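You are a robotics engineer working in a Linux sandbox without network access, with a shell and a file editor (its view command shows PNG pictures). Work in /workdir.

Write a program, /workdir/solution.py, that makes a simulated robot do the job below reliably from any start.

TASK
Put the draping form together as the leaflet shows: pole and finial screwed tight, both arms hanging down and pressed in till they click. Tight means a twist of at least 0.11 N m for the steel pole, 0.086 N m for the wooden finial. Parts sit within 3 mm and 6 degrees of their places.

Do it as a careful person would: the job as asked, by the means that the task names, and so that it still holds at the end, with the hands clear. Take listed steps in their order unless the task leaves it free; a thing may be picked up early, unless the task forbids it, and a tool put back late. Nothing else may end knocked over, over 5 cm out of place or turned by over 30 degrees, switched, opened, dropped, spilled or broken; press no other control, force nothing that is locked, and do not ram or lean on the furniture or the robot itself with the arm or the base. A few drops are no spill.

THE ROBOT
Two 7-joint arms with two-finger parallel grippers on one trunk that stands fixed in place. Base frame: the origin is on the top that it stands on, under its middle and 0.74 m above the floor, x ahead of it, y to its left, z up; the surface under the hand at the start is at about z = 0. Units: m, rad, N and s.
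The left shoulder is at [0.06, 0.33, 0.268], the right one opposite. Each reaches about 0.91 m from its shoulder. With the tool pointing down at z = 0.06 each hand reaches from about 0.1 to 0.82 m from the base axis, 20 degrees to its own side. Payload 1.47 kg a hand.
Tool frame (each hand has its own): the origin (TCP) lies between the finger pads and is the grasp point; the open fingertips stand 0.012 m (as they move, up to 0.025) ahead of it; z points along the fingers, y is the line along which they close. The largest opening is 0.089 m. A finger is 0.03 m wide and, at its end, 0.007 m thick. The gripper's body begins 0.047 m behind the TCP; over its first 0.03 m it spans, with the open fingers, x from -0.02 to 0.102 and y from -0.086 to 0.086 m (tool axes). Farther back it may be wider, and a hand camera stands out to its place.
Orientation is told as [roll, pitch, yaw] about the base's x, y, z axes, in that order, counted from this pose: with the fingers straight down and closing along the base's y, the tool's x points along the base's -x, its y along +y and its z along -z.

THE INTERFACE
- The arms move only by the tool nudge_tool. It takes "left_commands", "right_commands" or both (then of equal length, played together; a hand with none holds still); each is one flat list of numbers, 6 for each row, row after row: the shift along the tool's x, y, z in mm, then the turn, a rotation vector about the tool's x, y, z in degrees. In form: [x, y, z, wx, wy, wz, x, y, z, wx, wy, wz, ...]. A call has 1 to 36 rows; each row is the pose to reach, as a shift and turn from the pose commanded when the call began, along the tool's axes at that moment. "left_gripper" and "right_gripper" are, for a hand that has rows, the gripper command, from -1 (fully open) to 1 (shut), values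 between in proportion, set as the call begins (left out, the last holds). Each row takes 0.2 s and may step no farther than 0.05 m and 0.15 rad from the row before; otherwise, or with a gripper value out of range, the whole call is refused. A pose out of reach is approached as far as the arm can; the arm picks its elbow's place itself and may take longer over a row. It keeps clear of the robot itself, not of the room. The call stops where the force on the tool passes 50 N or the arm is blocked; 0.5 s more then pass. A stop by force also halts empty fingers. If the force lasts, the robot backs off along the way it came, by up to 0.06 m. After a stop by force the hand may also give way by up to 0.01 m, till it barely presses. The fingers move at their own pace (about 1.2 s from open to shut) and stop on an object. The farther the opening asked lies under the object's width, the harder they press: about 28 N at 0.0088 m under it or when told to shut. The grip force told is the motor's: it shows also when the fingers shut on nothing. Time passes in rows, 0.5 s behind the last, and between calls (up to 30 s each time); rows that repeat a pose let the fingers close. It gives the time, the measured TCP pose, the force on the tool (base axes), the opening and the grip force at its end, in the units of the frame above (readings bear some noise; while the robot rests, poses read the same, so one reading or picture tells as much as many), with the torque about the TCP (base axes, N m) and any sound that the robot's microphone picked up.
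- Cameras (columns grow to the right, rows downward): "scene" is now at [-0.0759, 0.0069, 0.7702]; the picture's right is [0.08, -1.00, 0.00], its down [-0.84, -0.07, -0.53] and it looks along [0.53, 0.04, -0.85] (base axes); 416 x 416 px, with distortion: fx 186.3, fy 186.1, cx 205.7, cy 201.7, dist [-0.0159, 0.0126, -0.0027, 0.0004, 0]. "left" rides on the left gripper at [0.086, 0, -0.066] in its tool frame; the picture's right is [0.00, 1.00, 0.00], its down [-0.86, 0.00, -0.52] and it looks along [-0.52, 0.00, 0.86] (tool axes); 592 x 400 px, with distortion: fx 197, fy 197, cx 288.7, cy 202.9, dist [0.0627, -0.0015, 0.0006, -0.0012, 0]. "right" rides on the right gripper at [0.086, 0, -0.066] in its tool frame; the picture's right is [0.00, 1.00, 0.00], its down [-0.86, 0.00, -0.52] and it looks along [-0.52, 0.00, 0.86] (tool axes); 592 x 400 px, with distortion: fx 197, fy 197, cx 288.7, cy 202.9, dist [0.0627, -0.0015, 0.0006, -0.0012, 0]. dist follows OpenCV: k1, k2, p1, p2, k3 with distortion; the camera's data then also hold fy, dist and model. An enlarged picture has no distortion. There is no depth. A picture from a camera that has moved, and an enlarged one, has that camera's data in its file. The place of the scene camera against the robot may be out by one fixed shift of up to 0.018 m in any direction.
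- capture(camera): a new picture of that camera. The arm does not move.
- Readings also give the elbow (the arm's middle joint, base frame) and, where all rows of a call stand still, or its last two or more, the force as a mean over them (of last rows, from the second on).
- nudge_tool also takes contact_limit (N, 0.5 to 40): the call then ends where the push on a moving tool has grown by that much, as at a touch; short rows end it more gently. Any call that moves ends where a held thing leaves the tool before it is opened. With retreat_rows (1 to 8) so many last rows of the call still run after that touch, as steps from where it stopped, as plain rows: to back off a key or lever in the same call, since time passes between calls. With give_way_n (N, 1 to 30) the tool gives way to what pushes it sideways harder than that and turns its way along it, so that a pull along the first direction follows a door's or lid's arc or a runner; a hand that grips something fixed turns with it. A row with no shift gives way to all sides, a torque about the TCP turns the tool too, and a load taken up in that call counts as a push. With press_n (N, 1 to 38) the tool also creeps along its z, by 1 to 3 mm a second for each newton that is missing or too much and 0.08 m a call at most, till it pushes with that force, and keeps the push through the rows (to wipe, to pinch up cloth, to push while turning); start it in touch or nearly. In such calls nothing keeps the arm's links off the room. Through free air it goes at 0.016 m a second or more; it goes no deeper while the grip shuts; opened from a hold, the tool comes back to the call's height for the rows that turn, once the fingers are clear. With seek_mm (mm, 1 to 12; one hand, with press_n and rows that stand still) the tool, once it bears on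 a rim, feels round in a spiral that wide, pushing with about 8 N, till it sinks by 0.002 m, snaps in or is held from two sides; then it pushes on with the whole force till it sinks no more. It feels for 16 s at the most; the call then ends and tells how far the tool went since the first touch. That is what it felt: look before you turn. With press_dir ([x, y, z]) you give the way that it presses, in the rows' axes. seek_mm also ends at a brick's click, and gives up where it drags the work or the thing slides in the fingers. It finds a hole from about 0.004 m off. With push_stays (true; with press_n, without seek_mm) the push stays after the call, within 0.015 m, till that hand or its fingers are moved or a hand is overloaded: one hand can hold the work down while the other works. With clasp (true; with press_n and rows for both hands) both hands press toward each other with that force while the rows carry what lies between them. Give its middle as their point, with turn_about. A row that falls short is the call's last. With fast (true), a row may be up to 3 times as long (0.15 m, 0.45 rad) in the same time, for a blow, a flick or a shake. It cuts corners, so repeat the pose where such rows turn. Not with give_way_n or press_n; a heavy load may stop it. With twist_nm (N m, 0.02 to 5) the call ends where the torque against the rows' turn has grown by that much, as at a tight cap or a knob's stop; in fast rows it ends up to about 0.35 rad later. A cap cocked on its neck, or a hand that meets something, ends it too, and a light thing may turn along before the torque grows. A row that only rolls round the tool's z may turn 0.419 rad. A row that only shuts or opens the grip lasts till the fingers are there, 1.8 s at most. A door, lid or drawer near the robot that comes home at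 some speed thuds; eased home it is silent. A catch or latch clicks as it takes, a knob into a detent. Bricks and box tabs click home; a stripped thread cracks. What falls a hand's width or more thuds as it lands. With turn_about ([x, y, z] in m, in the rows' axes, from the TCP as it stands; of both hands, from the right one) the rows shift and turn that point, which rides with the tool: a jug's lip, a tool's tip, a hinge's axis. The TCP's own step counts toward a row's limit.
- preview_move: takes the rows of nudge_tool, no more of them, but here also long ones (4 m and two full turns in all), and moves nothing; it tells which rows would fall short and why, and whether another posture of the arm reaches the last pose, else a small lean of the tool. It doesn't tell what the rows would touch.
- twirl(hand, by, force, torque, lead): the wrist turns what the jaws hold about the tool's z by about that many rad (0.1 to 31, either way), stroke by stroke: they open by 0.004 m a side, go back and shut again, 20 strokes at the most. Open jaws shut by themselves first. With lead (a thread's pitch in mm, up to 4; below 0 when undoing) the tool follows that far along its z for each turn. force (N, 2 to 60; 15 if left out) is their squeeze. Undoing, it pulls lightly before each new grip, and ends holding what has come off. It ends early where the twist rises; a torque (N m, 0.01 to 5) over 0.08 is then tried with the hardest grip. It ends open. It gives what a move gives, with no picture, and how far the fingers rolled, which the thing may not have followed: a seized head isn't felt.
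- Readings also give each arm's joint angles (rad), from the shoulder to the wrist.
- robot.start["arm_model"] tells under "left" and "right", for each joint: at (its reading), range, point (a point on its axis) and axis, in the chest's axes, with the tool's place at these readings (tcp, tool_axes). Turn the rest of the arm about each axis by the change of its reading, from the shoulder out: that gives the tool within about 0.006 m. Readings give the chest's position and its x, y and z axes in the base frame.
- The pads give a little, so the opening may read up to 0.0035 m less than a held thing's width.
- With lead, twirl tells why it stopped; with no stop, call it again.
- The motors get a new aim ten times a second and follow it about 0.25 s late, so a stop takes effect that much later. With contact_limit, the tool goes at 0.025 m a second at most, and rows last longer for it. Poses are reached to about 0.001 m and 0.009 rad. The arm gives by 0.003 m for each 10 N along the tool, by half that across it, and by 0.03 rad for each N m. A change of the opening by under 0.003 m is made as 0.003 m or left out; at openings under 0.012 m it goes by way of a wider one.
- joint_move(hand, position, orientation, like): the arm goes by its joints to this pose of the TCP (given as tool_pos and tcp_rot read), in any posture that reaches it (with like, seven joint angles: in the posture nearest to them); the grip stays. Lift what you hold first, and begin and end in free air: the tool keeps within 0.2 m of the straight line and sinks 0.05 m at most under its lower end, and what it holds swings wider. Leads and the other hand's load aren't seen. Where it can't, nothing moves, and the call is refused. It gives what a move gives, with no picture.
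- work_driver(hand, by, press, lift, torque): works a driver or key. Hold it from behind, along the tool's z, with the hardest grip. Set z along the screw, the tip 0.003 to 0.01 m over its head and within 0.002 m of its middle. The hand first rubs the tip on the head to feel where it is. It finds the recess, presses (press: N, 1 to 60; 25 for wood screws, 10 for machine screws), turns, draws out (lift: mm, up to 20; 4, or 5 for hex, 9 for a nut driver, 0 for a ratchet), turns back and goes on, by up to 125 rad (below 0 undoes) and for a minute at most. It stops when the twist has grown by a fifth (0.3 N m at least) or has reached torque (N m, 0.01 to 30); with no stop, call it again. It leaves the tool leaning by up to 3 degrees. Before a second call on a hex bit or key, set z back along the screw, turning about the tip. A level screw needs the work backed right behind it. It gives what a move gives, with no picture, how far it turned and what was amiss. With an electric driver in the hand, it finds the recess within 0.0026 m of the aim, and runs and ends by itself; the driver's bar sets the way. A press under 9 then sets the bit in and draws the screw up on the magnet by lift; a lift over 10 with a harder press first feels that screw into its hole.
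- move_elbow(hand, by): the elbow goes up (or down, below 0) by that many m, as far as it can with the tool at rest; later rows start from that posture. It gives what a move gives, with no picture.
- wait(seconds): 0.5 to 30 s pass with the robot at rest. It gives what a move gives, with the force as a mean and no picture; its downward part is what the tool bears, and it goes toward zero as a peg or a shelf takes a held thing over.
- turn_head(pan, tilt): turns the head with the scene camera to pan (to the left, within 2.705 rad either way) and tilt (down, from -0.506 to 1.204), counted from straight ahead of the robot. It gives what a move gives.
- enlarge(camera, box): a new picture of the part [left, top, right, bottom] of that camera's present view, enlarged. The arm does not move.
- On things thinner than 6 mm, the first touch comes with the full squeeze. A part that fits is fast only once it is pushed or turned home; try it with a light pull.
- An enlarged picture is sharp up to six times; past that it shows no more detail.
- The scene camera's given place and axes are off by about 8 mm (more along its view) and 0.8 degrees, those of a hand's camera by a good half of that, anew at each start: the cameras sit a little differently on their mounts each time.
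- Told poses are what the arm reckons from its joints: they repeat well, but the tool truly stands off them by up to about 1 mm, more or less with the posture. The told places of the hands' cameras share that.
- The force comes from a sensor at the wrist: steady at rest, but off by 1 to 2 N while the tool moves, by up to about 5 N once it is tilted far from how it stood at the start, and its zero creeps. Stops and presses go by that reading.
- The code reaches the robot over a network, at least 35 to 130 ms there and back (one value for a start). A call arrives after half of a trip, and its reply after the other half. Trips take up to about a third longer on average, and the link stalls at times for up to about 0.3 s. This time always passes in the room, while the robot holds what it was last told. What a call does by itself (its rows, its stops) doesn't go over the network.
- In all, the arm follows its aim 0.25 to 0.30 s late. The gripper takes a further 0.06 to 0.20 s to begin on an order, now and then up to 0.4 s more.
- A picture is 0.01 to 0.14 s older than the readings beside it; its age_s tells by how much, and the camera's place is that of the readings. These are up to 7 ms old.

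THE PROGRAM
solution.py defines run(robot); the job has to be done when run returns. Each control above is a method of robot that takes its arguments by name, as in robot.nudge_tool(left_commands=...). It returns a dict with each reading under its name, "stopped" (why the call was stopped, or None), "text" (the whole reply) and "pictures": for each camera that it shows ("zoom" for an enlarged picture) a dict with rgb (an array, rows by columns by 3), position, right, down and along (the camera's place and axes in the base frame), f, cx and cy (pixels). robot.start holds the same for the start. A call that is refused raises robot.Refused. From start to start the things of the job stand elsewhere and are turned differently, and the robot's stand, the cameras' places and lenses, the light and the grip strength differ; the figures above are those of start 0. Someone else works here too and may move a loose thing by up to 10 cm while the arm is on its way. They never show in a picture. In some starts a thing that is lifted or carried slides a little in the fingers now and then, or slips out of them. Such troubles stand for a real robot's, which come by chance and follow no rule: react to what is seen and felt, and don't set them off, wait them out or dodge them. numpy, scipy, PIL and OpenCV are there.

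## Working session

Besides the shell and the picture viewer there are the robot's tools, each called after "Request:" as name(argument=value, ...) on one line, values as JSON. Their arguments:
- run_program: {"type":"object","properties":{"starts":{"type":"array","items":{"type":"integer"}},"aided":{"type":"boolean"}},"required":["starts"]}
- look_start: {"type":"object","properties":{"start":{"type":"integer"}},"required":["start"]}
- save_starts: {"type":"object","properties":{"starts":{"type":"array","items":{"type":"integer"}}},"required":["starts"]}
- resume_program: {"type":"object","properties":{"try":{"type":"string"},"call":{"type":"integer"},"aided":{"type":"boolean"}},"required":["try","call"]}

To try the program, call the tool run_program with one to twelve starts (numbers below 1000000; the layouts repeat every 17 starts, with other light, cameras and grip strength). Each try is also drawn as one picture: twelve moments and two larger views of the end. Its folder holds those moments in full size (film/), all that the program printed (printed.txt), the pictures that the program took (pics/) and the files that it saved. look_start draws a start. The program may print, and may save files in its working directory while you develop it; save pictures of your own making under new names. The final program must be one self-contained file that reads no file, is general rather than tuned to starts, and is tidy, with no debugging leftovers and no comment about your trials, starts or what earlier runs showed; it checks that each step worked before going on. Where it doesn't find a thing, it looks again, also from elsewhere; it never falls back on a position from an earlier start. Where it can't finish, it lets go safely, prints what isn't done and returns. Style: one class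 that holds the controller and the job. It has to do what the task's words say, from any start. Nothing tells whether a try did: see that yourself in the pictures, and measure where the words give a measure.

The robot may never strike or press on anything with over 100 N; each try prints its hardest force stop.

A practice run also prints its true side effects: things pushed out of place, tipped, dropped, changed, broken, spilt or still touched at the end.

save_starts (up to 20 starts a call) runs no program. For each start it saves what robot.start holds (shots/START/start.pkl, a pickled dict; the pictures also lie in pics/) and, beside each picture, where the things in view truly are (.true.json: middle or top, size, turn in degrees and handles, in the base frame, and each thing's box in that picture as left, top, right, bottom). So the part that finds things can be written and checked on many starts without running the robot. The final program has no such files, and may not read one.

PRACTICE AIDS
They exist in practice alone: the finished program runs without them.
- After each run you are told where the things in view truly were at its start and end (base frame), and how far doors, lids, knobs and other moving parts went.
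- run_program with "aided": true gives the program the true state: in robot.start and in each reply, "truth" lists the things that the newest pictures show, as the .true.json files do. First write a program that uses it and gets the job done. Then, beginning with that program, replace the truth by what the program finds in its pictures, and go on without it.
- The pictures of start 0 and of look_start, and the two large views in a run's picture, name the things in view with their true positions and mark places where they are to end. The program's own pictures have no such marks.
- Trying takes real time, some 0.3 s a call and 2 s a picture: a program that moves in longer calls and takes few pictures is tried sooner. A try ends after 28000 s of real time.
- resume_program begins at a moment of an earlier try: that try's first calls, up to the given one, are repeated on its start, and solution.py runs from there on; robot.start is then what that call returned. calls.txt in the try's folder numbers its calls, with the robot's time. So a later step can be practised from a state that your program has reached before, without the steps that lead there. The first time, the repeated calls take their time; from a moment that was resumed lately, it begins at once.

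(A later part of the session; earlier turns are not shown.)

```bash
cd /workdir; sed -n 560,1020p solution.py
```

```text
                               inward=np.array([inverse(solid[0])[:3] for _, solid in solids], np.float32),
                               halves=np.array([solid[1] for _, solid in solids], np.float32),
                               roundings=np.array([solid[2] for _, solid in solids], np.float32))

    @staticmethod
    def distances(points, scenery):
        """The distance of each point from each solid, below zero inside."""
        flat = np.asarray(points, np.float32).reshape(-1, 3)
        x, y, z = (np.abs(flat @ scenery.inward[:, axis, :3].T + scenery.inward[:, axis, 3]) - scenery.halves[:, axis]
                   for axis in range(3))
        side = np.sqrt(np.maximum(x, 0) ** 2 + np.maximum(y, 0) ** 2) + np.minimum(np.maximum(x, y), 0)
        side -= scenery.roundings
        outside = np.sqrt(np.maximum(side, 0) ** 2 + np.maximum(z, 0) ** 2)
        return (outside + np.minimum(np.maximum(side, z), 0)).reshape(*np.shape(points)[:-1], -1)

    def situation(self, hand, opening=None, load='as now', touching=(), things=None, other='as now'):
        """What a hand has to keep clear of. Its fingers and load may touch the things named in touching.

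        Other gives the balls of the other arm; None stands for as much of it as cannot get out of the way."""
        load = self.held[hand] if isinstance(load, str) else load
        balls, working = self.hand_balls(self.opening(hand) if opening is None else opening, load)
        scenery = self.scenery(things)
        return SimpleNamespace(
            hand=hand, balls=balls, working=working, scenery=scenery, close=bool(touching),
            allowed=100 * np.outer(working, np.isin(scenery.names, touching)).astype(np.float32),
            other=self.standing_balls(OTHER[hand]) if isinstance(other, str) else other or self.column(OTHER[hand]),
            meeting='hand' in touching, tall=any(name in TOP_HEAVY for name in (*touching[:1], *(load or ())[:1])))

    def column(self, hand):
        """The balls round the part of an arm that stays where it is."""
        return self.arms[hand].balls[:4], ARM_BALLS[:4, 4]

    def hand_room(self, situation, tools):
        """The room that the gripper alone has to spare at each of these poses; the other arm's links get a wide berth."""
        balls, (others, radii), margin = situation.balls, situation.other, 0.002 if situation.close else 0.02
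        centres = np.einsum('nab,sb->nsa', tools[:, :3, :3], balls[:, :3]) + tools[:, None, :3, 3]
        room = (self.distances(centres, situation.scenery) + situation.allowed).min(axis=2) - margin
        gaps = self.gaps(centres, others) - radii - np.where(radii > HAND_BALLS[:, 3].max(), 0.029, margin + 0.004)
        room = np.minimum(room, gaps.min(axis=2) + 100 * situation.working * situation.meeting)
        return (room - balls[:, 3]).min(axis=1)

    @staticmethod
    def gaps(first, second):
        square = (first ** 2).sum(-1)[..., None] + (second ** 2).sum(-1)[..., None, :]
        return np.sqrt(np.maximum(square - 2 * first @ np.swapaxes(second, -1, -2), 0))

    def room(self, situation, postures):
        """The room that the whole arm has to spare in each posture, beyond its safety margins."""
        if len(postures) > 200:
            return np.concatenate([self.room(situation, postures[start:start + 200])
                                   for start in range(0, len(postures), 200)])
        centres, radii, link = self.arm_balls(situation.hand, postures, situation.balls)
        moving = np.flatnonzero((link >= 2) & (link < 8))
        room = self.distances(centres[:, moving], situation.scenery).min(axis=2) - 0.02
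        gaps = self.gaps(centres[:, moving], situation.other[0]) - situation.other[1]
        room = np.minimum(room, gaps.min(axis=2) - 0.025)
        room = (room - radii[moving]).min(axis=1)
        inner = np.flatnonzero(link <= 5)
        apart = (link[:, None] - link[inner] >= 3) & ((link[:, None] > 5) | (link[inner] <= 1) | (link[:, None] == 5))
        margin = 0.02 + (link[:, None] == 8) * np.array([.009, .009, 0, 0, 0, -.015])[link[inner]]
        own = self.gaps(centres, centres[:, inner]) - radii[:, None] - radii[inner] - margin
        tools = self.links(situation.hand, postures)[:, 8]
        return np.minimum.reduce([room, own[:, apart].min(axis=1), self.hand_room(situation, tools)])

    # ---- Planning ----

    def rate(self, hand, tracks, situations, tries=14):
        """Finds the best posture for each track, a row of tool poses with one situation for each.

        Gives the postures at the first pose and their costs, which are infinite where no posture can follow."""
        tracks = np.array(tracks)
        best, costs = np.zeros((max(len(tracks), 1), 7)), np.full(max(len(tracks), 1), np.inf)
        if not len(tracks):
            return best, costs
        rooms = np.min([self.hand_room(situation, tracks[:, index]) for index, situation in enumerate(situations)], 0)
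        owner = np.flatnonzero(rooms > 0)
        if not len(owner):
            return best, costs
        tries = max(tries, 3 * tries // len(owner))
        postures, owner = self.seeds(hand, tracks[owner, 0], tries).reshape(-1, 7), np.repeat(owner, tries)
        first, worst = None, np.zeros(len(owner))
        limits = self.arms[hand].limits
        for index, situation in enumerate(situations):
            moved, fine, freedom = self.solve(hand, tracks[owner, index], postures, 15 if index else 40)
            if index:
                fine &= np.abs(moved - postures).max(axis=1) < 0.9
            room = np.full(len(owner), -1.0)
            if fine.any():
                room[fine] = self.room(situation, moved[fine])
            slack = np.minimum(moved - limits[:, 0], limits[:, 1] - moved).min(axis=1)
            worst = np.maximum(worst, 2 * np.maximum(1 - room / 0.03, 0) ** 2 + 6 * np.maximum(0.6 - slack, 0)
                               + 60 * np.maximum(0.07 - freedom, 0) + np.maximum(np.abs(moved[:, 2]) - 1, 0)
                               + 1.5 * (moved[:, 5] < 0))
            keep = (room > 0) & (freedom > 0.02) & ~(situation.tall & (moved[:, 5] < 0.3))
            first = (moved if first is None else first)[keep]
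            postures, owner, worst = moved[keep], owner[keep], worst[keep]
            if not len(owner):
                return best, costs
        total = worst + 0.15 * np.abs(first - self.joints(hand)) @ (1.5, 1.5, 1.5, 1, 1, 1, 0.5)
        for posture in self.shunned[hand]:
            total += 1.5 * (np.abs(postures - posture)[:, :6].max(axis=1) < 0.5)
        for index in np.argsort(-total):
            best[owner[index]], costs[owner[index]] = first[index], total[index]
        return best, costs

    def lean(self, hand, postures):
        """For each posture, the turn that would bring a load upright that must not swing in the fingers."""
        if self.held[hand] is None or self.held[hand][0] not in TOP_HEAVY or self.load_pose(hand)[2, 2] < 0.9:
            return np.zeros((len(postures), 3))
        up = self.links(hand, postures)[:, 8, :3, :3] @ self.held[hand][1][:3, 2]
        return unit(np.cross(up, Z)) * np.arccos(np.clip(up[:, 2:], -1, 1))

    def levelled(self, hand, postures):
        """The nearest postures in which such a load hangs upright."""
        lean = self.lean(hand, postures)
        if not lean.any():
            return postures
        tools = self.links(hand, postures)[:, 8]
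        tools[:, :3, :3] = Rotation.from_rotvec(lean).as_matrix() @ tools[:, :3, :3]
        return self.solve(hand, tools, postures, 6)[0]

    def find_path(self, situation, start, goal):
        """A free way through joint space, as a short list of postures; empty if there is none."""
        weights = np.array([0.7, 0.7, 0.55, 0.55, 0.35, 0.35, 0.15])
        ends = np.minimum(self.room(situation, np.array([start, goal])), 0) - 1e-4
        limits = self.arms[situation.hand].limits + (0.2, -0.2)

        def free_part(first, second):
            count = int(np.linalg.norm((second - first) * weights) / 0.015) + 2
            postures = self.levelled(situation.hand, first + np.linspace(0, 1, count)[1:, None] * (second - first))
            least = sum(end * (np.linalg.norm((postures - posture) * weights, axis=1) < 0.12)
                        for end, posture in zip(ends, (start, goal)))
            blocked = np.flatnonzero((self.room(situation, postures) < least)
                                     | (np.abs(np.diff(postures, axis=0, prepend=[first])).max(axis=1) > 0.5)
                                     | (np.linalg.norm(self.lean(situation.hand, postures), axis=1) > 0.1))
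            return postures[:max(blocked[0] - 1, 0)] if len(blocked) else postures, not len(blocked)

        def trace(tree, index):
            return [] if index < 0 else trace(tree, tree[index][1]) + [tree[index][0]]

        def grow(tree, target, longest):
            lengths = np.linalg.norm((np.array([node for node, _ in tree]) - target) * weights, axis=1)
            near = int(lengths.argmin())
            share = min(1, longest / max(lengths[near], 1e-9))
            postures, whole = free_part(tree[near][0], tree[near][0] + share * (target - tree[near][0]))
            if len(postures):
                tree.append((postures[-1], near))
            return len(postures) > 0, whole and share == 1

        if free_part(start, goal)[1]:
            return [start, goal]
        trees = [(start, -1)], [(goal, -1)]
        for attempt in range(500):
            target = start + self.random.uniform() * (goal - start) + self.random.normal(0, 0.5 + attempt / 200, 7)
            tree, opposite = trees[attempt % 2], trees[1 - attempt % 2]
            if grow(tree, np.clip(target, *limits.T), 0.35)[0] and grow(opposite, tree[-1][0], 9)[1]:
                break
        else:
            return []
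        path = trace(trees[0], len(trees[0]) - 1) + trace(trees[1], len(trees[1]) - 1)[::-1][1:]
        for _ in range(2):
            inner = [first + share * (second - first) for first, second in zip(path, path[1:]) for share in (0, 1 / 3, 2 / 3)]
            dense = [path[0], *self.levelled(situation.hand, np.array(inner[1:])), path[-1]]
            path, index = [dense[0]], 0
            while index < len(dense) - 1:
                index = next((far for far in range(len(dense) - 1, index + 1, -1)
                              if free_part(dense[index], dense[far])[1]), index + 1)
                path.append(dense[index])
            path.reverse()
        return path

    def legs(self, hand, first, second):
        """Splits a joint move until the tool stays near the straight line, and its load upright, in each piece."""
        postures = first + np.linspace(0, 1, 13)[:, None] * (second - first)
        points = self.links(hand, postures)[:, 8, :3, 3]
        stray = np.linalg.norm(points - np.linspace(points[0], points[-1], 13), axis=1).max()
        sink = min(points[0, 2], points[-1, 2]) - points[:, 2].min()
        lean = np.linalg.norm(self.lean(hand, postures), axis=1)
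        span = np.abs(second - first).max()
        if span < 0.15 or (stray < 0.1 and sink < 0.025 and span < 1.6 and lean.max() < max(lean[0], lean[-1]) + 0.05):
            return [second]
        middle = self.levelled(hand, postures[6:7])[0]
        return self.legs(hand, first, middle) + self.legs(hand, middle, second)

    def travel(self, hand, posture, goal=None):
        """Takes the arm round all obstacles to a posture; tells whether it got there."""
        for berth, insist in ((0.015, False), (0.04, False), (0.015, True), (0, True), (0, True)):
            situation = self.situation(hand)
            situation.scenery.roundings += berth
            path = self.find_path(situation, self.joints(hand), posture)
            stops = [stop for first, second in zip(path, path[1:]) for stop in self.legs(hand, first, second)]
            if stops and all(self.swing(hand, stop, goal if stop is stops[-1] else None, insist) for stop in stops):
                return True
        return False

    def swing(self, hand, posture, pose, insist):
        """One joint move; tells whether the arm ended as planned. If it is refused, insisting makes it in short rows."""
        pose = self.links(hand, posture[None])[0, 8] if pose is None else pose
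        try:
            reply = self.call('joint_move', hand=hand, position=pose[:3, 3].tolist(), like=posture.tolist(),
                              orientation=roll_pitch_yaw(pose @ FINGERS_DOWN))
        except self.robot.Refused:
            stops = np.linspace(self.joints(hand), posture, int(np.abs(posture - self.joints(hand)).max() / 0.15) + 2)[1:]
            return insist and all(self.arrived(hand, stop, self.glide(hand, tool, step=0.03))
                                  for stop, tool in zip(stops, [*self.links(hand, stops)[:-1, 8], pose]))
        self.aim_at(hand, pose)
        return self.arrived(hand, posture, reply)

    def arrived(self, hand, posture, reply):
        """Whether a move through free air has left the whole arm where it was planned to be."""
        self.berths[hand] = self.aims[hand].copy(), self.joints(hand)
        planned, reached = (self.standing_balls(hand, angles)[0] for angles in (posture, None))
        if reply['stopped']:
            raise Setback(f'the {hand} arm was stopped on its way')
        return np.abs(planned - reached).max() < 0.03

    def go_to_best(self, hand, tracks, situations, penalties=0):
        """Travels to the first pose of the cheapest track that can be reached and gives its index, or None."""
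        postures, costs = self.rate(hand, tracks, situations, 14 if len(tracks) > 60 else 28)
        costs = costs + penalties
        for index in np.argsort(costs)[:5]:
            if np.isfinite(costs[index]) and self.travel(hand, postures[index], tracks[index][0]):
                return index
        return None

    def track_balls(self, hand, tracks, situations, penalties=0, tries=28):
        """The cost of following the cheapest of the tracks, and the balls of the arm all along it."""
        postures, costs = self.rate(hand, tracks, situations, tries)
        best = np.argmin(costs + penalties)
        if not np.isfinite(costs[best]):
            return np.inf, self.column(hand)
        self.hints[hand] = postures[best]
        postures = self.solve(hand, np.array(tracks[best]), np.tile(postures[best], (len(situations), 1)), 30)[0]
        centres, radii, _ = self.arm_balls(hand, postures, situations[-1].balls)
        return (costs + penalties)[best], (centres.reshape(-1, 3), np.tile(radii, len(postures)))

    def approach(self, hand, tracks, situations, penalties=0):
        """Like go_to_best, after the other hand has made way."""
        for situation in situations:
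            situation.other = self.column(OTHER[hand])
        cost, balls = self.track_balls(hand, tracks, situations, penalties)
        if not np.isfinite(cost):
            return None
        self.park(OTHER[hand], balls)
        for situation in situations:
            situation.other = self.standing_balls(OTHER[hand])
        return self.go_to_best(hand, tracks, situations, penalties)

    # ---- Pictures ----

    def view_of(self, camera, picture):
        """A picture without distortion, with the camera's pose and the state of both hands."""
        fx, fy = picture['f'], picture.get('fy', picture['f'])
        lens = np.array([[fx, 0, picture['cx']], [0, fy, picture['cy']], [0, 0, 1]])
        rgb = np.asarray(picture['rgb'])
        if picture.get('dist') is not None:
            rgb = cv2.undistort(rgb, lens, np.array(picture['dist'], float))
        return SimpleNamespace(
            camera=camera, rgb=rgb, lens=lens, told=frame(picture['position'], picture['along'], picture['down']),
            tools={hand: self.tool(hand) for hand in HANDS}, openings={hand: self.opening(hand) for hand in HANDS},
            balls=self.robot_balls(camera))

    def robot_balls(self, camera):
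        """Centres and radii of the balls round as much of the robot as can block this camera's view."""
        balls = [self.standing_balls(hand, balls=HAND_BALLS[:0 if hand == camera else None]) for hand in HANDS]
        balls.append((np.array([(0, 0, .04), (.03, 0, .09), (-.01, 0, .14)]), np.array([.058, .045, .04])))
        return [np.concatenate(field) for field in zip(*balls)]

    def capture(self, camera):
        self.lenses[camera] = self.call('capture', camera=camera)['pictures'][camera]
        return self.view_of(camera, self.lenses[camera])

    def eye(self, view):
        return view.told @ self.mounts[view.camera]

    @staticmethod
    def pixels(lens, points):
        """Where points given in the camera's frame appear."""
        return (points @ lens.T)[..., :2] / np.maximum(points[..., 2:], 1e-4)

    def zoom(self, camera, points, margin=0.008):
        """An enlarged picture that holds these points."""
        start = self.lenses[camera]
        told = (frame(start['position'], start['along'], start['down']) if camera == 'scene'
                else self.tool(camera) @ HAND_CAMERA)
        seen = place(inverse(told @ self.mounts[camera]), np.reshape(points, (-1, 3)))
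        spots = start['f'] * seen[:, :2] / np.maximum(seen[:, 2:], 0.01) + (start['cx'], start['cy'])
        size = np.array(np.shape(start['rgb'])[1::-1])
        span = np.ptp(spots, axis=0) + 2 * margin * start['f'] / max(seen[:, 2].mean(), 0.05)
        half = size * np.clip((span / size).max(), 1 / 6, 0.9) / 2
        middle = np.clip((spots.min(axis=0) + spots.max(axis=0)) / 2, half, size - half)
        corners = np.rint(np.r_[middle - half, middle + half]).astype(int).tolist()
        return self.view_of(camera, self.call('enlarge', camera=camera, box=corners)['pictures']['zoom'])

    def panorama(self, camera, points, scale):
        """A picture that holds these points, enlarged by the scale and pieced together from as many tiles as that takes."""
        whole = self.capture(camera)
        size = np.array(whole.rgb.shape[1::-1])
        spots = self.pixels(whole.lens, place(inverse(self.eye(whole)), points))
        low, high = np.clip([spots.min(axis=0), spots.max(axis=0)], 0, size).astype(int)
        lens = np.diag([scale, scale, 1.0]) @ (whole.lens - np.outer((*low, 0), Z))
        canvas = tuple(((high - low) * scale).astype(int).tolist())
        rgb = cv2.warpPerspective(whole.rgb, lens @ inverse(whole.lens), canvas)
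        tile = (size / scale).astype(int)
        counts = np.ceil((high - low) / (tile - 3)).astype(int)
        for left in np.linspace(low[0], high[0] - tile[0], counts[0]):
            for top in np.linspace(low[1], high[1] - tile[1], counts[1]):
                corner = np.clip((left, top), 0, size - tile).astype(int)
                piece = self.view_of(camera, self.call(
                    'enlarge', camera=camera, box=np.r_[corner, corner + tile].tolist())['pictures']['zoom'])
                warp = lens @ whole.told[:3, :3].T @ piece.told[:3, :3] @ inverse(piece.lens)
                cv2.warpPerspective(piece.rgb, warp, canvas, rgb, borderMode=cv2.BORDER_TRANSPARENT)
        whole.rgb, whole.lens = rgb, lens
        return whole

    # ---- Fitting shapes to pictures ----

    @staticmethod
    def hidden(points, triangles, slack=0.8 * MM):
        """Which points, given in the camera's frame, lie behind one of the triangles."""
        first, second, third = triangles.transpose(1, 0, 2)
        sides = np.stack([np.cross(first, second), np.cross(second, third), np.cross(third, first)])
        volume = (sides[0] * third).sum(axis=1)
        sides, volume = sides[:, volume < -1e-14], volume[volume < -1e-14]
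        ranges = np.linalg.norm(points, axis=1, keepdims=True)
        shares = (points / ranges) @ sides.transpose(0, 2, 1)
        return ((shares.max(axis=0) < 0) & (shares.sum(axis=0) * (ranges - slack) < volume)).any(axis=1)

    def behind_robot(self, view, points):
        """Which points, given in the camera's frame, lie behind the robot's arms."""
        centres = place(inverse(self.eye(view)), view.balls[0])
        ranges = np.linalg.norm(points, axis=1, keepdims=True)
        along = (points / ranges) @ centres.T
        return (((centres ** 2).sum(axis=1) - along ** 2 < view.balls[1] ** 2) & (along > 0) & (along < ranges)).any(axis=1)

    def outline(self, view, skin, pose, screens=(), spacing=5):
        """Points along the visible edges of a skin whose pose is given in the camera's frame.

        Gives the edge and the share along it for each point, and the edge's normal in the picture."""
        edges = skin.edges
        sight = place(inverse(pose), np.zeros(3)) - edges[:, :2].mean(axis=1)
        facing = np.einsum('eka,ea->ek', edges[:, 2:], unit(sight))
        ends = place(pose, edges[:, :2])
        chosen = np.flatnonzero(((facing[:, 0] * facing[:, 1] < 0) | (skin.sharp & (facing.min(axis=1) > 0.12)))
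                                & (ends[:, :, 2].min(axis=1) > 0.02))
        spots = self.pixels(view.lens, ends[chosen])
        lengths = np.minimum(np.linalg.norm(spots[:, 1] - spots[:, 0], axis=1), 2000)
        marks = np.arange(spacing / 2, lengths.sum(), spacing)
        index = np.searchsorted(np.cumsum(lengths), marks)
        edge, share = chosen[index], 1 - (np.cumsum(lengths)[index] - marks) / lengths[index]
        normals = unit(spots[index, 1] - spots[index, 0])[:, ::-1] * (1, -1)
        points = ends[edge, 0] + share[:, None] * (ends[edge, 1] - ends[edge, 0])
        at = self.pixels(view.lens, points)
        keep = np.flatnonzero(((at > 4) & (at < np.array(view.rgb.shape[1::-1]) - 5)).all(axis=1))
        keep = keep[~self.hidden(points[keep], np.concatenate([place(pose, skin.triangles), *screens]))
                    & ~self.behind_robot(view, points[keep])]
        return edge[keep], share[keep], normals[keep]

    @staticmethod
    def slopes(view, blur):
        """The picture's colour gradients at one scale."""
        cache = view.__dict__.setdefault('slopes', {})
        if blur not in cache:
            smooth = cv2.GaussianBlur(np.sqrt(view.rgb.astype(np.float32)), (0, 0), blur)
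            cache[blur] = [cv2.Sobel(smooth, cv2.CV_32F, 1 - axis, axis, scale=blur / 8) for axis in range(2)]
        return cache[blur]

    def contrast(self, view, spots, normals, blur):
        """How sharply the colour changes along the normals at these places (points by tries by 2)."""
        spots = spots.astype(np.float32)
        across, down = (cv2.remap(slope, spots[..., 0], spots[..., 1], cv2.INTER_LINEAR) for slope in self.slopes(view, blur))
        return np.linalg.norm(across * normals[:, None, :1] + down * normals[:, None, 1:], axis=2)

    def find_edges(self, view, spots, normals, reach):
        """For each place, the way along its normal to the best edge within reach, and that edge's weight."""
        steps = np.arange(-reach - 1, reach + 1.1, 0.5)
        strength = self.contrast(view, spots[:, None] + steps[:, None] * normals[:, None], normals,
                                 1.0 if reach < 8 else 1.6)
        left, middle, right = strength[:, :-2], strength[:, 1:-1], strength[:, 2:]
        merit = np.sqrt(middle) * ((middle >= left) & (middle > right)) * np.exp(-(steps[1:-1] / reach) ** 2)
        pick = np.arange(len(spots)), merit.argmax(axis=1)
        offset = 0.25 * (right - left)[pick] / np.maximum((2 * middle - left - right)[pick], 1e-6)
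        weight = np.clip((middle[pick] - 0.05) / 0.15, 0, 1) * (merit[pick] > 0)
        return steps[1:-1][pick[1]] + np.clip(offset, -0.25, 0.25), weight

    def screens(self, view, without=()):
        """Triangles, in the camera's frame, of both grippers and of all known things but those named."""
        inward = inverse(self.eye(view))
        loads = {load[0]: view.tools[hand] @ load[1] for hand, load in self.held.items() if load}
        triangles = [place(inward @ pose, self.kind(name).skin.triangles)
                     for name, pose in {**self.things, **loads}.items() if pose is not None and name not in without]
        for hand in HANDS:
            half, tip = view.openings[hand] / 2 / MM, fingertip_reach(view.openings[hand]) / MM
            skins = [slab((-23, -52, -160), (23, 52, -46))] + [
                slab(low, high, turn(Z * angle)) for angle in (0, np.pi) for low, high in (
                    ((-16.5, half - 1, tip - 45), (16.5, half + 8.5, tip + 1.2)),
                    ((-16.5, half, tip - 45), (16.5, half + 16, tip - 8)),
                    ((-15, half * 0.4, -60), (15, half + 30, tip - 40)))]
            triangles.append(place(inward @ view.tools[hand], joined(*skins).triangles))
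        return triangles

    def guess(self, name, pose, spread, hand=None, pivot=None):
        """A thing to be fitted. Its pose is in the base frame, or in the tool frame of the hand that holds it.

        The spread tells how far it may be off: along the pivot's axes in mm, and about them in degrees."""
        kind = self.kind(name)
        return SimpleNamespace(names=[name], skin=kind.skin, pose=pose, hand=hand, score=0.0, worst=0.0, count=0,
                               credit=1.0, spread=np.array(spread) * np.repeat((MM, DEG), 3),
                               pivot=shift(place(pose, kind.middle)) if pivot is None else pivot)

    def joint_guess(self, things, spread):
        """Several things, given with their poses, to be fitted as one; the guess has the pose of the first."""
        name, pose = next(iter(things.items()))
        guess = self.guess(name, pose, spread)
        guess.names = list(things)
        guess.skin = joined(*[moved(self.kind(name).skin, inverse(pose) @ things[name]) for name in things])
        return guess

    def fit(self, views, guesses, reaches=(14, 8, 4, 2.5), camera=None):
        """Moves the guesses, and the named camera on its mount, until their outlines lie on the pictures' edges.

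        Each guess gets its new pose and, as its score, the share of its outline that has an edge under it;
        worst is that share in the picture that agrees least."""
        spread = np.concatenate([guess.spread for guess in guesses]
                                + [np.repeat((5 * MM, 0.6 * DEG), 3) * (camera is not None)])
        free = np.flatnonzero(spread > 0)
        state = np.zeros(len(free))
        screens = [self.screens(view, [name for guess in guesses for name in guess.names]) for view in views]

        def unpack(state):
            full = np.zeros(len(spread))
            full[free] = state * spread[free]
            moves = [shift(move[:3]) @ turn(move[3:]) for move in full.reshape(-1, 6)]
            poses = [guess.pivot @ move @ inverse(guess.pivot) @ guess.pose for guess, move in zip(guesses, moves)]
            inward = [inverse(self.eye(view) @ moves[-1] if view.camera == camera else self.eye(view)) for view in views]
            return poses, moves[-1], [[eye @ (view.tools[guess.hand] @ pose if guess.hand else pose)
                                       for guess, pose in zip(guesses, poses)] for view, eye in zip(views, inward)]

        def misses(state):
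            seen = unpack(state)[2]
            return np.concatenate([(self.pixels(views[v].lens, place(seen[v][g], points)) * normals).sum(axis=1) - goal
                                   for v, g, points, normals, goal in marks])

        for reach in reaches:
            marks, weights = [], []
            for v, (view, poses) in enumerate(zip(views, unpack(state)[2])):
                bodies = [place(pose, guess.skin.triangles) for guess, pose in zip(guesses, poses)]
                for g, guess in enumerate(guesses):
                    edge, share, normals = self.outline(view, guess.skin, poses[g], bodies[:g] + bodies[g + 1:] + screens[v])
                    if len(edge):
                        ends = guess.skin.edges[edge]
                        points = ends[:, 0] + share[:, None] * (ends[:, 1] - ends[:, 0])
                        spots = self.pixels(view.lens, place(poses[g], points))
                        offset, weight = self.find_edges(view, spots, normals, reach)
                        marks.append((v, g, points, normals, (spots * normals).sum(axis=1) + offset))
                        weights.append(weight)
            if not marks:
                return
            weights = np.concatenate(weights)
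            for _ in range(4):
                miss = misses(state)
```

```bash
cd /workdir; sed -n 1020,1500p solution.py
```

```text
                miss = misses(state)
                jacobian = np.array([misses(state + 1e-3 * step) - miss for step in np.eye(len(free))]).T / 1e-3
                trust = 0.2 * weights / (1 + (miss / (0.3 * reach)) ** 2) ** 2
                state -= np.linalg.solve(jacobian.T @ (trust[:, None] * jacobian) + np.eye(len(free)),
                                         jacobian.T @ (trust * miss) + state)
        hits = np.split(weights * (np.abs(misses(state)) < 1.5), np.cumsum([len(mark[2]) for mark in marks])[:-1])
        poses, mount, _ = unpack(state)
        for g, guess in enumerate(guesses):
            own = [part for part, mark in zip(hits, marks) if mark[1] == g]
            guess.pose, guess.count = poses[g], sum(map(len, own))
            guess.score = sum(map(np.sum, own)) / max(guess.count, 1)
            guess.worst = min([part.mean() for part in own if len(part) > 20], default=guess.score)
        if camera is not None:
            self.mounts[camera] = self.mounts[camera] @ mount

    def best_fit(self, views, guesses, reaches=(20, 14, 8, 4, 2.5)):
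        """Fits rival guesses one by one and gives the one that the most edges speak for."""
        for guess in guesses:
            self.fit(views, [guess], reaches)
        return max(guesses, key=self.support)

    @staticmethod
    def support(guess):
        return guess.credit * guess.count * (guess.score - 0.35)

    def best_roll(self, views, guess, lead):
        """A fitted guess for an arm, or one rolled about its limb if that has this lead in support."""
        limbs = [guess.pose @ LIMB @ turn(Z * angle) for angle in np.arange(0, 360, 6) * DEG]
        rival = self.best_fit(views, [self.guess(guess.names[0], limb @ inverse(LIMB), (1, 1, 1, .5, .5, 4), guess.hand, limb)
                                      for limb in limbs], (14, 8, 4, 2.5))
        return rival if self.support(rival) > self.support(guess) + lead else guess

    def polish(self, views, guess):
        """Fits a guess closely. An arm looks much the same on whichever side it lies, and the torso from the back
        much as from the front, so all of these are tried."""
        turns = [(turn(Z * angle), 1) for angle in (0, np.pi)[:1 + (guess.names[0] == 'torso')]]
        if guess.names[0].startswith('arm'):
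            roll = bearing((guess.pose @ LIMB)[2, :2] * (-1, 1))
            turns = [(LIMB @ turn(Z * (side * DEG - roll)) @ inverse(LIMB), 1 if abs(side) < 90 else 0.87)
                     for side in (-90, -40, -25, 25, 40, 90)]
        rivals = [SimpleNamespace(**{**vars(guess), 'pose': guess.pose @ change, 'credit': credit}) for change, credit in turns]
        return self.best_fit(views, rivals, (30, 20, 14, 8, 4, 2.5))

    # ---- Looking ----

    @staticmethod
    def lookouts(target, distances, elevations, azimuths, rolls=(0, np.pi)):
        """Tool poses from which the hand's camera faces the target."""
        poses = []
        for distance in distances:
            for elevation in elevations:
                for azimuth in azimuths:
                    along = heading(azimuth) * np.cos(elevation) - Z * np.sin(elevation)
                    camera = frame(target - distance * along, along, heading(azimuth) * np.sin(elevation) + Z * np.cos(elevation))
                    poses += [camera @ turn(Z * roll) @ inverse(HAND_CAMERA) for roll in rolls]
        return np.array(poses)

    def obstruction(self, hand, tools, target, radius, ignoring=()):
        """For each tool pose, how much stands between the hand's camera and a ball round the target."""
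        eyes = (tools @ HAND_CAMERA)[:, :3, 3]
        shares = np.linspace(0.05, 0.97, 20)
        points = eyes[:, None] + shares[:, None] * (target - eyes)[:, None]
        scenery = self.scenery()
        clear = self.distances(points, scenery)[:, :, ~np.isin(scenery.names, ('table', 'unseen', *ignoring))].min(axis=2)
        balls = self.hand_balls(self.opening(OTHER[hand]))[0]
        centres, radii, _ = self.arm_balls(OTHER[hand], self.joints(OTHER[hand])[None], balls)
        clear = np.minimum(clear, (self.gaps(points, centres[0]) - radii).min(axis=2))
        return np.where(clear.min(axis=1) > 0, np.maximum(1 - clear / (radius * shares), 0).sum(axis=1), np.inf)

    def move_camera(self, hand, target, radius, lookouts, ignoring, penalties=0):
        """Takes the hand's camera to the best of the lookouts; tells whether any was within reach."""
        penalties = penalties + 8 * self.obstruction(hand, lookouts, target, min(radius / 2, 0.03), ignoring)
        lookouts, penalties = lookouts[np.isfinite(penalties)], penalties[np.isfinite(penalties)]
        if not len(lookouts) or self.go_to_best(hand, lookouts[:, None], [self.situation(hand)], penalties) is None:
            return False
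        self.rest(hand)
        return True

    def look_at(self, hand, target, radius, *choices):
        """The hand's picture of a target from the best of some lookouts, or None."""
        return self.zoom(hand, target, radius) if self.move_camera(hand, target, radius, *choices) else None

    def look_from_near(self, target, size, margin, ignoring, across=None, elevations=(45, 60, 75)):
        """A free hand's picture of a target, or None; with across, from about a quarter turn round from that view."""
        lookouts = self.lookouts(target, (size + 0.17, size + 0.25, size + 0.36), np.array(elevations) * DEG, AROUND)
        eyes = lookouts @ HAND_CAMERA
        penalties = 8 * np.linalg.norm(eyes[:, :3, 3] - target, axis=1)
        if across is not None:
            penalties += 8 * (eyes[:, :3, 2] @ across.told[:3, 2]) ** 2
        for hand in sorted(HANDS, key=lambda hand: np.linalg.norm(self.arms[hand].points[0] - target)):
            if self.held[hand] is None:
                self.park(OTHER[hand])
                view = self.look_at(hand, target, size + margin, lookouts, ignoring, penalties)
                if view is not None:
                    return view
        return None

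    def calibrate(self, hand):
        """Finds how the hand's camera really sits on its mount, from pictures of the foot all round."""
        self.park(OTHER[hand])
        target, views = place(self.things['foot'], (0, 0, .02)), []
        for distance, elevation, azimuth in ((.24, 65, 0), (.24, 65, 90), (.24, 65, 180), (.24, 65, 270),
                                             (.19, 30, 300), (.19, 30, 60), (.15, 50, 180)):
            lookouts = self.lookouts(target, [distance], [elevation * DEG, (elevation + 12) * DEG],
                                     (azimuth + np.arange(-40, 41, 10)) * DEG, rolls=[0])
            views.append(self.look_at(hand, target, .08, lookouts, ['foot']))
        views = [view for view in views if view is not None]
        self.mounts[hand] = np.eye(4)
        foot = self.guess('foot', self.things['foot'], (8, 8, .2, 0, 0, 0))
        self.fit(views, [foot], (40, 30, 20, 14, 8, 4, 2.5), camera=hand)
        if foot.score < 0.6 or len(views) < 3:
            self.mounts[hand] = np.eye(4)
            raise Setback(f'the {hand} camera could not be checked against the foot')
        self.things['foot'] = foot.pose


    # ---- Finding things ----

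    @staticmethod
    def likeness(view, colour):
        """How near each pixel comes to a colour, from 0 to 1. The bluest part of the picture is taken for the table."""
        if not hasattr(view, 'tints'):
            red, green, blue = np.log(cv2.GaussianBlur(view.rgb.astype(np.float32), (0, 0), 0.8) + 4).transpose(2, 0, 1)
            tints = np.dstack([red - green, blue - green, green])
            view.tints = tints - np.median(tints[blue - red >= np.percentile(blue - red, 75)], axis=0)
        middle, spread = np.array(COLOURS[colour], np.float32)
        return 1 / (1 + ((((view.tints - middle) / spread) ** 2).sum(axis=2) / 5) ** 3)

    def sample(self, view, image, points, outside=0.0):
        """The values of an image of this view where these points of the room appear."""
        spots = self.pixels(view.lens, place(inverse(self.eye(view)), points)).clip(-9, 9999)
        return ndimage.map_coordinates(image, np.moveaxis(spots, -1, 0)[::-1], order=0, cval=outside)

    def covered(self, view, names=()):
        """The part of a picture that the robot or one of the named things takes up."""
        mask, inward = np.zeros(view.rgb.shape[:2], np.uint8), inverse(self.eye(view))
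        ball = unit(np.random.default_rng(0).normal(size=(150, 3)))
        clouds = [centre + radius * ball for centre, radius in zip(*view.balls)]
        for cloud in clouds + [place(self.things[name], self.kind(name).points) for name in names]:
            cloud = place(inward, cloud)
            if cloud[:, 2].min() > 0.02:
                cv2.fillConvexPoly(mask, cv2.convexHull(self.pixels(view.lens, cloud).astype(np.int32)), 1)
        return mask > 0

    def find_table(self, view):
        """Finds the table's top. The room's walls run along its far edge and its right one."""
        votes = np.where(self.covered(view), 0, (self.likeness(view, 'table') > 0.5) - 0.15).astype(np.float32)
        steps = np.arange(-1.3, 1.3, 0.01)
        grid = np.dstack([*np.meshgrid(steps, steps), np.zeros((len(steps),) * 2)])
        best = -np.inf
        for angle in np.arange(-140, -39, 1.5) * DEG:
            sums = cv2.boxFilter(self.sample(view, votes, place(turn(Z * angle), grid)), -1,
                                 tuple(np.rint(TABLE_SIZE / 0.01).astype(int).tolist()), borderType=cv2.BORDER_CONSTANT)
            if sums.max() > best:
                best, self.table = sums.max(), turn(Z * angle) @ shift(grid.reshape(-1, 3)[sums.argmax()])
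        right, far = TABLE_SIZE / 2
        self.walls = [box((-2, far, 0), (2, 2, 2), self.table), box((right + 0.05, -2, 0), (2, 2, 2), self.table)]

    def on_table(self, spots, margin=0.0):
        return (np.abs(place(inverse(self.table), spots)[..., :2]) < TABLE_SIZE / 2 - margin).all(axis=-1)

    def attitudes(self, name):
        """All the ways in which a thing can rest on the table with its middle over the origin; the torso begins upright."""
        kind, poses = self.kind(name), []
        for rest in kind.rests[:1] if name == 'torso' and name not in self.dropped else kind.rests:
            span = kind.period if abs(rest[2, 2]) > 0.999 else 2 * np.pi
            reach = np.linalg.norm(place(rest, kind.points - kind.middle)[:, :2], axis=1).max()
            count = int(span * reach / (2.5 * kind.grain)) + 1
            poses += [self.resting(name, turn(Z * span * index / count) @ rest, np.zeros(3)) for index in range(count)]
        return poses

    def colour_map(self, view, name, scale):
        """Where a picture looks like a thing; what is known to be something else is left undecided.

        Bare steel has little colour of its own, so it has to stand out from what is round it as well."""
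        colour = self.kind(name).colour
        likeness = self.likeness(view, colour)
        if colour == 'steel':
            around = cv2.medianBlur(view.rgb, 2 * int(np.clip(0.02 * scale, 2, 60)) + 1)
            step = np.log(cv2.GaussianBlur(view.rgb.astype(np.float32), (0, 0), 0.8) + 4) - np.log(around + np.float32(4))
            likeness *= 1 - np.exp(-((step[..., 0] - step[..., 2]) / 0.13) ** 2 - (step[..., 1] / 0.22) ** 2)
        others = [other for other, pose in self.things.items() if pose is not None and other != name
                  and self.kind(other).colour in (colour, 'paper') and self.kind(other).colour != 'steel']
        return np.where(self.covered(view, others), 0.2, likeness).astype(np.float32)

    def placements(self, view, name, colours, spots, blur):
        """Poses at these spots of the table in which a thing matches the colours and the edges, the best first."""
        kind, inward, found = self.kind(name), inverse(self.eye(view)), []
        soft = cv2.GaussianBlur(cv2.dilate(colours, np.ones((int(blur) + 1,) * 2)), (0, 0), blur / 2)
        wide = cv2.dilate(soft, np.ones((int(blur * (1 + 2 * kind.radius / kind.grain)),) * 2))
        for attitude in self.attitudes(name):
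            left = spots[self.sample(view, wide, spots + place(attitude, kind.middle)) > 0.4]
            for number, least in ((3, 0.15), (12, 0.25), (48, 0.3)):
                shade = self.sample(view, soft, left[:, None] + place(attitude, kind.samples[:number]), 0.2).mean(axis=1)
                left, shade = left[shade > least], shade[shade > least]
            for _ in range(3):
                if not len(left):
                    break
                best = left[shade.argmax()]
                near = np.linalg.norm(left - best, axis=1) < 0.08
                tried = np.flatnonzero(near)[np.argsort(-shade[near])[:200]]
                edge, share, normals = self.outline(view, kind.skin, inward @ shift(best) @ attitude, spacing=3 * blur)
                if len(edge) > 8:
                    ends = place(attitude, kind.skin.edges[edge, :2])
                    points = place(inward, (ends[:, 0] + share[:, None] * (ends[:, 1] - ends[:, 0]))[:, None] + left[tried])
                    contrast = self.contrast(view, self.pixels(view.lens, points), normals, blur)
                    merit = shade[tried] * np.minimum(contrast / 0.4, 1).mean(axis=0)
                    found.append((merit.max(), shift(left[tried[merit.argmax()]]) @ attitude))
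                left, shade = left[~near], shade[~near]
        return [pose for _, pose in sorted(found, key=lambda item: -item[0])]

    def search(self, view, name, middle=(0.3, 0, 0), reach=0.75):
        """Guesses at where a thing lies within reach of a point of the table, the best first."""
        kind = self.kind(name)
        scale = view.lens[0, 0] / np.linalg.norm(self.eye(view)[:3, 3] - middle)
        blur = float(np.clip(np.rint(0.6 * kind.grain * scale), 1, 12))
        colours = self.colour_map(view, name, scale)
        steps = np.arange(-reach, reach, kind.grain)
        spots = np.stack(np.meshgrid(steps + middle[0], steps + middle[1], [0]), -1).reshape(-1, 3)
        spots, guesses = spots[self.on_table(spots, 0 if name in self.dropped else 0.04)], []
        for pose in self.perches(view, name) or self.placements(view, name, colours, spots, blur):
            rivals = [guess for guess in guesses
                      if np.linalg.norm(place(guess.pose, kind.middle) - place(pose, kind.middle)) < 0.6 * kind.radius]
            if len(guesses) < 12 and len(rivals) < 4 and all(
                    np.linalg.norm(rotation_vector(inverse(rival.pose) @ pose)) > 0.5 for rival in rivals):
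                guesses.append(self.loose_guess(name, pose))
        for guess in guesses:
            self.fit([view], [guess], [max(step * blur, 2.5) for step in (4, 2.5, 1.5, 0.8, 0)])
            guess.merit = guess.score * self.distinctness(view, guess, colours, blur) * self.likelihood(guess)
        return sorted(guesses, key=lambda guess: -guess.merit)

    def distinctness(self, view, guess, colours, blur):
        """How much more a picture has a thing's colour within the guess's outline than just outside it."""
        kind, inward = self.kind(guess.names[0]), inverse(self.eye(view)) @ guess.pose
        mask = np.zeros(colours.shape, np.uint8)
        corners = self.pixels(view.lens, place(inward, kind.points)).clip(-9999, 9999)
        cv2.fillConvexPoly(mask, cv2.convexHull(corners.astype(np.int32)), 1)
        rim = cv2.dilate(mask, np.ones((int(8 * blur) + 1,) * 2)) > cv2.dilate(mask, np.ones((int(2 * blur) + 1,) * 2))
        inside = self.sample(view, cv2.dilate(colours, np.ones((3, 3))), place(guess.pose, kind.samples), 0.2).mean()
        return np.sqrt(max(inside - colours[rim].sum() / max(rim.sum(), 1), 0))

    def likelihood(self, guess):
        """Less than one for a part that lies otherwise than such parts are laid out."""
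        return 1 if guess.names[0].split()[0] in ('arm', 'finial') or guess.pose[2, 2] > 0.99 else 0.8

    def perches(self, view, name):
        """The pose of the pole on a peg of its block, as a list that is empty unless the picture shows it there."""
        if name != 'pole' or self.things.get('block') is None:
            return []
        pole = self.best_fit([view], [self.loose_guess(name, self.things['block'] @ shift(along, 0, .016))
                                      for along in (-.03, .03)], (14, 8, 4, 2.5))
        return [pole.pose] * int(pole.score > 0.5 and pole.count > 15)

    def loose_guess(self, name, pose):
        """A guess for a thing that rests on the table."""
        kind = self.kind(name)
        if name.startswith('arm'):
            return self.guess(name, pose, (5, 5, .3, 12, 0, 4), pivot=shift(place(pose @ LIMB, (0, 0, -.075))) @ turn(Z * bearing((pose @ LIMB)[:3, 2])))
        upright = abs(pose[2, 2]) > 0.99
        return self.guess(name, pose, (kind.grain / MM * 2,) * 2 + ((.3, 0, 0, 5 * (kind.period > 0)) if upright else (.5, 3, 3, 8)))

    def overview(self, vantage, scale=3):
        """A picture of the table from the head, or of a part of it from a hand held high; None if there is none."""
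        if vantage not in self.overviews:
            camera, spot = vantage
            for hand in HANDS:
                if hand != camera:
                    self.park(hand)
            if spot is None:
                view = self.panorama(camera, [(x, y, z) for x in (0, .75) for y in (-.6, .6) for z in (0, .27)], scale)
            else:
                view = None if self.held[camera] else self.look_at(
                    camera, np.array(spot), .25, self.lookouts(np.array(spot), (.48, .54), np.array([62, 74, 86]) * DEG, AROUND), THINGS)
            self.overviews[vantage] = view
        return self.overviews[vantage]

    def locate(self, names):
        """Looks for things all over the table: from the head, and from the hands for as long as one is in doubt."""
        merits = dict.fromkeys(names, 0.35)
        self.things.update(dict.fromkeys(names))
        self.lost |= set(names)
        for vantage in VANTAGES:
            doubtful = [name for name in names if merits[name] < 0.6]
            view = self.overview(vantage) if doubtful else None
            for name in doubtful if view is not None else ():
                for guess in self.search(view, name)[:1]:
                    if guess.merit > merits[name]:
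                        merits[name], self.things[name] = guess.merit, guess.pose
        self.lost -= set(names)

    def confirmed(self, view, name):
        """A thing's pose as fitted anew to a picture, and whether the picture agrees with it; None if it can't tell."""
        guess = self.loose_guess(name, self.things[name])
        self.fit([view], [guess], (14, 8, 4, 2.5))
        return guess.pose, None if guess.count < 12 or 0.3 < guess.score < 0.55 else guess.score > 0.3

    def loose(self):
        return [name for name in THINGS if self.things.get(name) is not None and name not in self.form]

    def align_head(self):
        """Finds how the head's camera really sits, from the foot as a hand's camera has measured it."""
        view = self.overview(VANTAGES[0])
        for seen in self.search(view, 'foot', self.things['foot'][:3, 3], 0.07)[:1]:
            self.mounts['scene'] = inverse(view.told) @ shift((self.things['foot'] - seen.pose)[:3, 3]) @ self.eye(view)
            self.fit([view], [self.guess('foot', self.things['foot'], np.zeros(6))], camera='scene')

    def survey(self):
        """Finds the table and all that is on it, and checks the cameras against each other."""
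        self.find_table(self.capture('scene'))
        self.lost, self.overviews = set(THINGS), {}
        for hand in HANDS:
            self.slide(hand, Z * max(0.45 - self.tool(hand)[2, 3], 0), step=0.04)
        self.call('turn_head', pan=0, tilt=1.0)
        self.lenses['scene'] = self.call('capture', camera='scene')['pictures']['scene']
        self.locate(['foot'])
        if self.things['foot'] is None:
            raise Setback('the foot was not found')
        middle = self.things['foot'][:3, 3]
        view = self.look_from_near(middle, 0.16, 0, ['foot'])
        for guess in self.search(view, 'foot', middle, 0.07)[:1] if view is not None else ():
            self.things['foot'] = guess.pose
            self.align_head()
        self.locate(THINGS[1:])
        if any(self.things[name] is None for name in ('leaflet', 'torso', 'pole', 'cage')):
            raise Setback('not all of the tall things were found')
        for hand in HANDS:
            self.calibrate(hand)
        self.align_head()
        self.locate(THINGS[1:])

    def refresh(self):
        """Checks in a new picture from the head that all is where it was, and looks for what is not."""
        self.overviews = {}
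        view = self.overview(VANTAGES[0], scale=2)
        self.overviews = {}
        form = self.form_guess((6, 6, .5, 0, 0, 0))
        self.fit([view], [form])
        moved = [name for name in THINGS if name not in self.form and self.holder(name) is None
                 and (self.things[name] is None or self.confirmed(view, name)[1] is False)]
        if form.count > 30 and form.score < 0.45:
            self.find_form()
        self.locate(moved)

    def find_form(self):
        stack = {name: self.things.pop(name) for name in self.form}
        self.locate(['foot'])
        found = self.things['foot']
        self.things.update(stack)
        if found is None:
            raise Setback('the foot was not found')
        self.move_form(found)
        view = 'torso' in self.form and self.look_from_near(place(self.things['torso'], 0.16 * Z), 0.1, 0, self.form)
        if view:
            self.look_at_torso(view.camera)

    def inspect(self, name):
        """Measures from close by, and from two sides, where a loose thing is and how it lies."""
        self.things[name] = None if self.things[name] is None else self.find_lying(name)
        if self.things[name] is None and name in self.dropped:
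            self.things[name] = self.find_caught(name)
        if self.things[name] is None:
            self.dropped.add(name)
            raise Setback(f'the {name} was not found')

    def find_lying(self, name):
        """The pose of a thing on the table, near where it is thought to be; None if it is not there."""
        kind, views, guesses = self.kind(name), [], []
        for reach in (0.12, 0.04):
            middle = place(self.things[name], kind.middle)
            view = self.look_from_near(middle, kind.radius, 0.8 * reach - 0.01, [name, 'block'], *views)
            if view is None:
                break
            if not views:
                self.update_neighbours(view, name)
            views.append(view)
            guesses += [guess for guess in self.search(view, name, middle * (1, 1, 0), reach)[:4] if guess.merit > 0.2]
            if not guesses:
                break
            self.things[name] = guesses[0].pose
        for guess in guesses:
            guess.spread[2] = 5 * MM if name in ('finial', 'pole') else guess.spread[2]
            if name in self.dropped and self.distances(place(guess.pose, kind.points), self.scenery({name: None}))[:, :-1].min() < 0:
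                guess.spread[2:5] = np.maximum(guess.spread[2:5], (5 * MM, 6 * DEG, 6 * DEG))
            self.fit(views, [guess], (30, 20, 14, 8, 4, 2.5))
        best = max((guess for guess in guesses if guess.count > 30), default=None,
                   key=lambda guess: (guess.score + guess.worst) * self.likelihood(guess))
        best = best and self.polish(views, best)
        return best.pose if best is not None and best.worst > 0.4 else None

    def most_coloured(self, views, name, spots):
        """Of some points of the room, the one that has a part's colour in the most pictures."""
        kind, votes = self.kind(name), []
        for view in views:
            blur = 0.4 * kind.radius * view.lens[0, 0] / np.linalg.norm(self.eye(view)[:3, 3] - spots.mean(axis=0))
            votes.append(self.sample(view, cv2.GaussianBlur(self.likeness(view, kind.colour), (0, 0), blur), spots))
        return spots[np.sort(votes, axis=0)[-3:].prod(axis=0).argmax()]

    def views_of(self, spot, size, elevations=(25, 40, 55)):
        """Up to two close pictures of a spot on or near the form, from different sides."""
        views = []
        for _ in range(2):
            view = self.look_from_near(spot, size, 0.03, self.form, *views, elevations=elevations)
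            views += [view] * (view is not None)
        return views

    def hiding_places(self, name):
        """Pictures and guesses for a part that is not on the table: on its seat, or where its colour shows on other things."""
        kind = self.kind(name)
        if name in SEATS and SEATS[name][0] in self.form:
            spot = place(self.seat(name), kind.middle)
            views = self.views_of(spot, kind.radius)
            yield views, [self.guess(name, self.seat(name) @ shift(0, 0, height) @ turn(Z * kind.period * share), (2, 2, 2, 1, 1, 5))
                          for height in (0, 0.003, 0.006) for share in np.arange(0, 1, 1 / (1 + 5 * (kind.period > 0)))]
            yield views, self.tumbled(name, views, spot)
        if name in ('ring', 'plate', 'finial'):
            points = np.concatenate([place(self.things[other], self.kind(other).points) for other in self.form + self.loose()
                                     if self.kind(other).colour not in (kind.colour, 'paper')])
            spot = self.most_coloured([view for view in map(self.overview, VANTAGES) if view is not None], name,
                                      self.random.normal(self.random.choice(points, 50000), kind.radius / 2))
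            views = self.views_of(spot, kind.radius)
            yield views, self.tumbled(name, views, spot)

    def tumbled(self, name, views, spot):
        """Guesses for a part in any attitude near a spot."""
        kind = self.kind(name)
        if views and kind.colour not in ('steel', 'linen'):
            spot = self.most_coloured(views, name, self.random.normal(spot, 0.012, (5000, 3)))
        return [self.guess(name, shift(spot) @ turn(Z * angle) @ turn(Y * tilt) @ shift(-kind.middle), (4, 4, 4, 10, 10, 10))
                for tilt in AROUND[:13:2] for angle in AROUND[::3]]

    def find_caught(self, name):
        """The pose of a dropped part that is on its seat or is caught on something; None if none is seen."""
        kind = self.kind(name)
        for views, guesses in self.hiding_places(name):
            if len(views) == 2:
                best = self.best_fit(views, guesses, (30, 20, 14, 8, 4, 2.5))
                colour = min(self.sample(view, self.likeness(view, kind.colour), place(best.pose, kind.samples)).mean()
                             for view in views)
                if best.worst > 0.42 and colour > 0.25:
                    return best.pose
        return None

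    def update_neighbours(self, view, name):
        """Takes from a close picture of one thing what it shows of the others."""
        for other in self.loose():
            pose, agreed = self.confirmed(view, other)
            if agreed and other != name:
                self.things[other] = pose
            elif (name, other) == ('pole', 'block'):
                for guess in self.search(view, other, pose[:3, 3], 0.12)[:1]:
                    self.things[other] = guess.pose if guess.merit > 0.5 else self.things[other]

    # ---- Taking and setting down ----

    def holder(self, name):
        return next((hand for hand in HANDS if self.held[hand] and self.held[hand][0] == name), None)

    def park(self, hand, avoid=None):
        """Takes a hand up to its own side, clear of any balls to avoid; a load is kept as level as it is."""
        spots = np.array([(.2, .56, .5), (.27, .5, .5), (.33, .42, .52), (.3, .33, .56), (.05, .64, .5), (-.12, .6, .5)])
        spots[:, 1] *= np.sign(self.arms[hand].points[0, 1])
        situation = self.situation(hand)
        if avoid is not None:
            situation.other = np.vstack([situation.other[0], avoid[0]]), np.r_[situation.other[1], avoid[1] + 0.01]
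        if (np.linalg.norm(self.tool(hand)[:3, 3] - spots, axis=1).min() > 0.01
                or self.room(situation, self.joints(hand)[None])[0] < -0.005):
            attitude = shift(-self.tool(hand)[:3, 3]) @ self.tool(hand) if self.held[hand] else FINGERS_DOWN
            tracks = [[shift(spot) @ turn(Z * angle) @ attitude] for spot in spots for angle in AROUND[::3]]
            if self.go_to_best(hand, tracks, [situation], np.repeat(np.arange(len(spots)), 8)) is None and avoid is not None:
                self.park(hand)

    def descents(self, hand, tools, top, touching, **changes):
        """Tracks that come straight down to these tool poses from a height, and their situations."""
        heights = np.linspace(top, 0, int(top / 0.05) + 2)
        close = self.situation(hand, touching=(*touching, 'table'), **changes)
        return (np.array([[shift(0, 0, height) @ tool for height in heights] for tool in tools]),
                [self.situation(hand, **changes)] + [close] * (len(heights) - 1))

    def pick_plan(self, hand, name, grip, **changes):
        tracks, situations = self.descents(hand, self.things[name] @ grip.tools, self.lift(name), [name],
                                           opening=grip.width + PLAY, load=None, **changes)
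```

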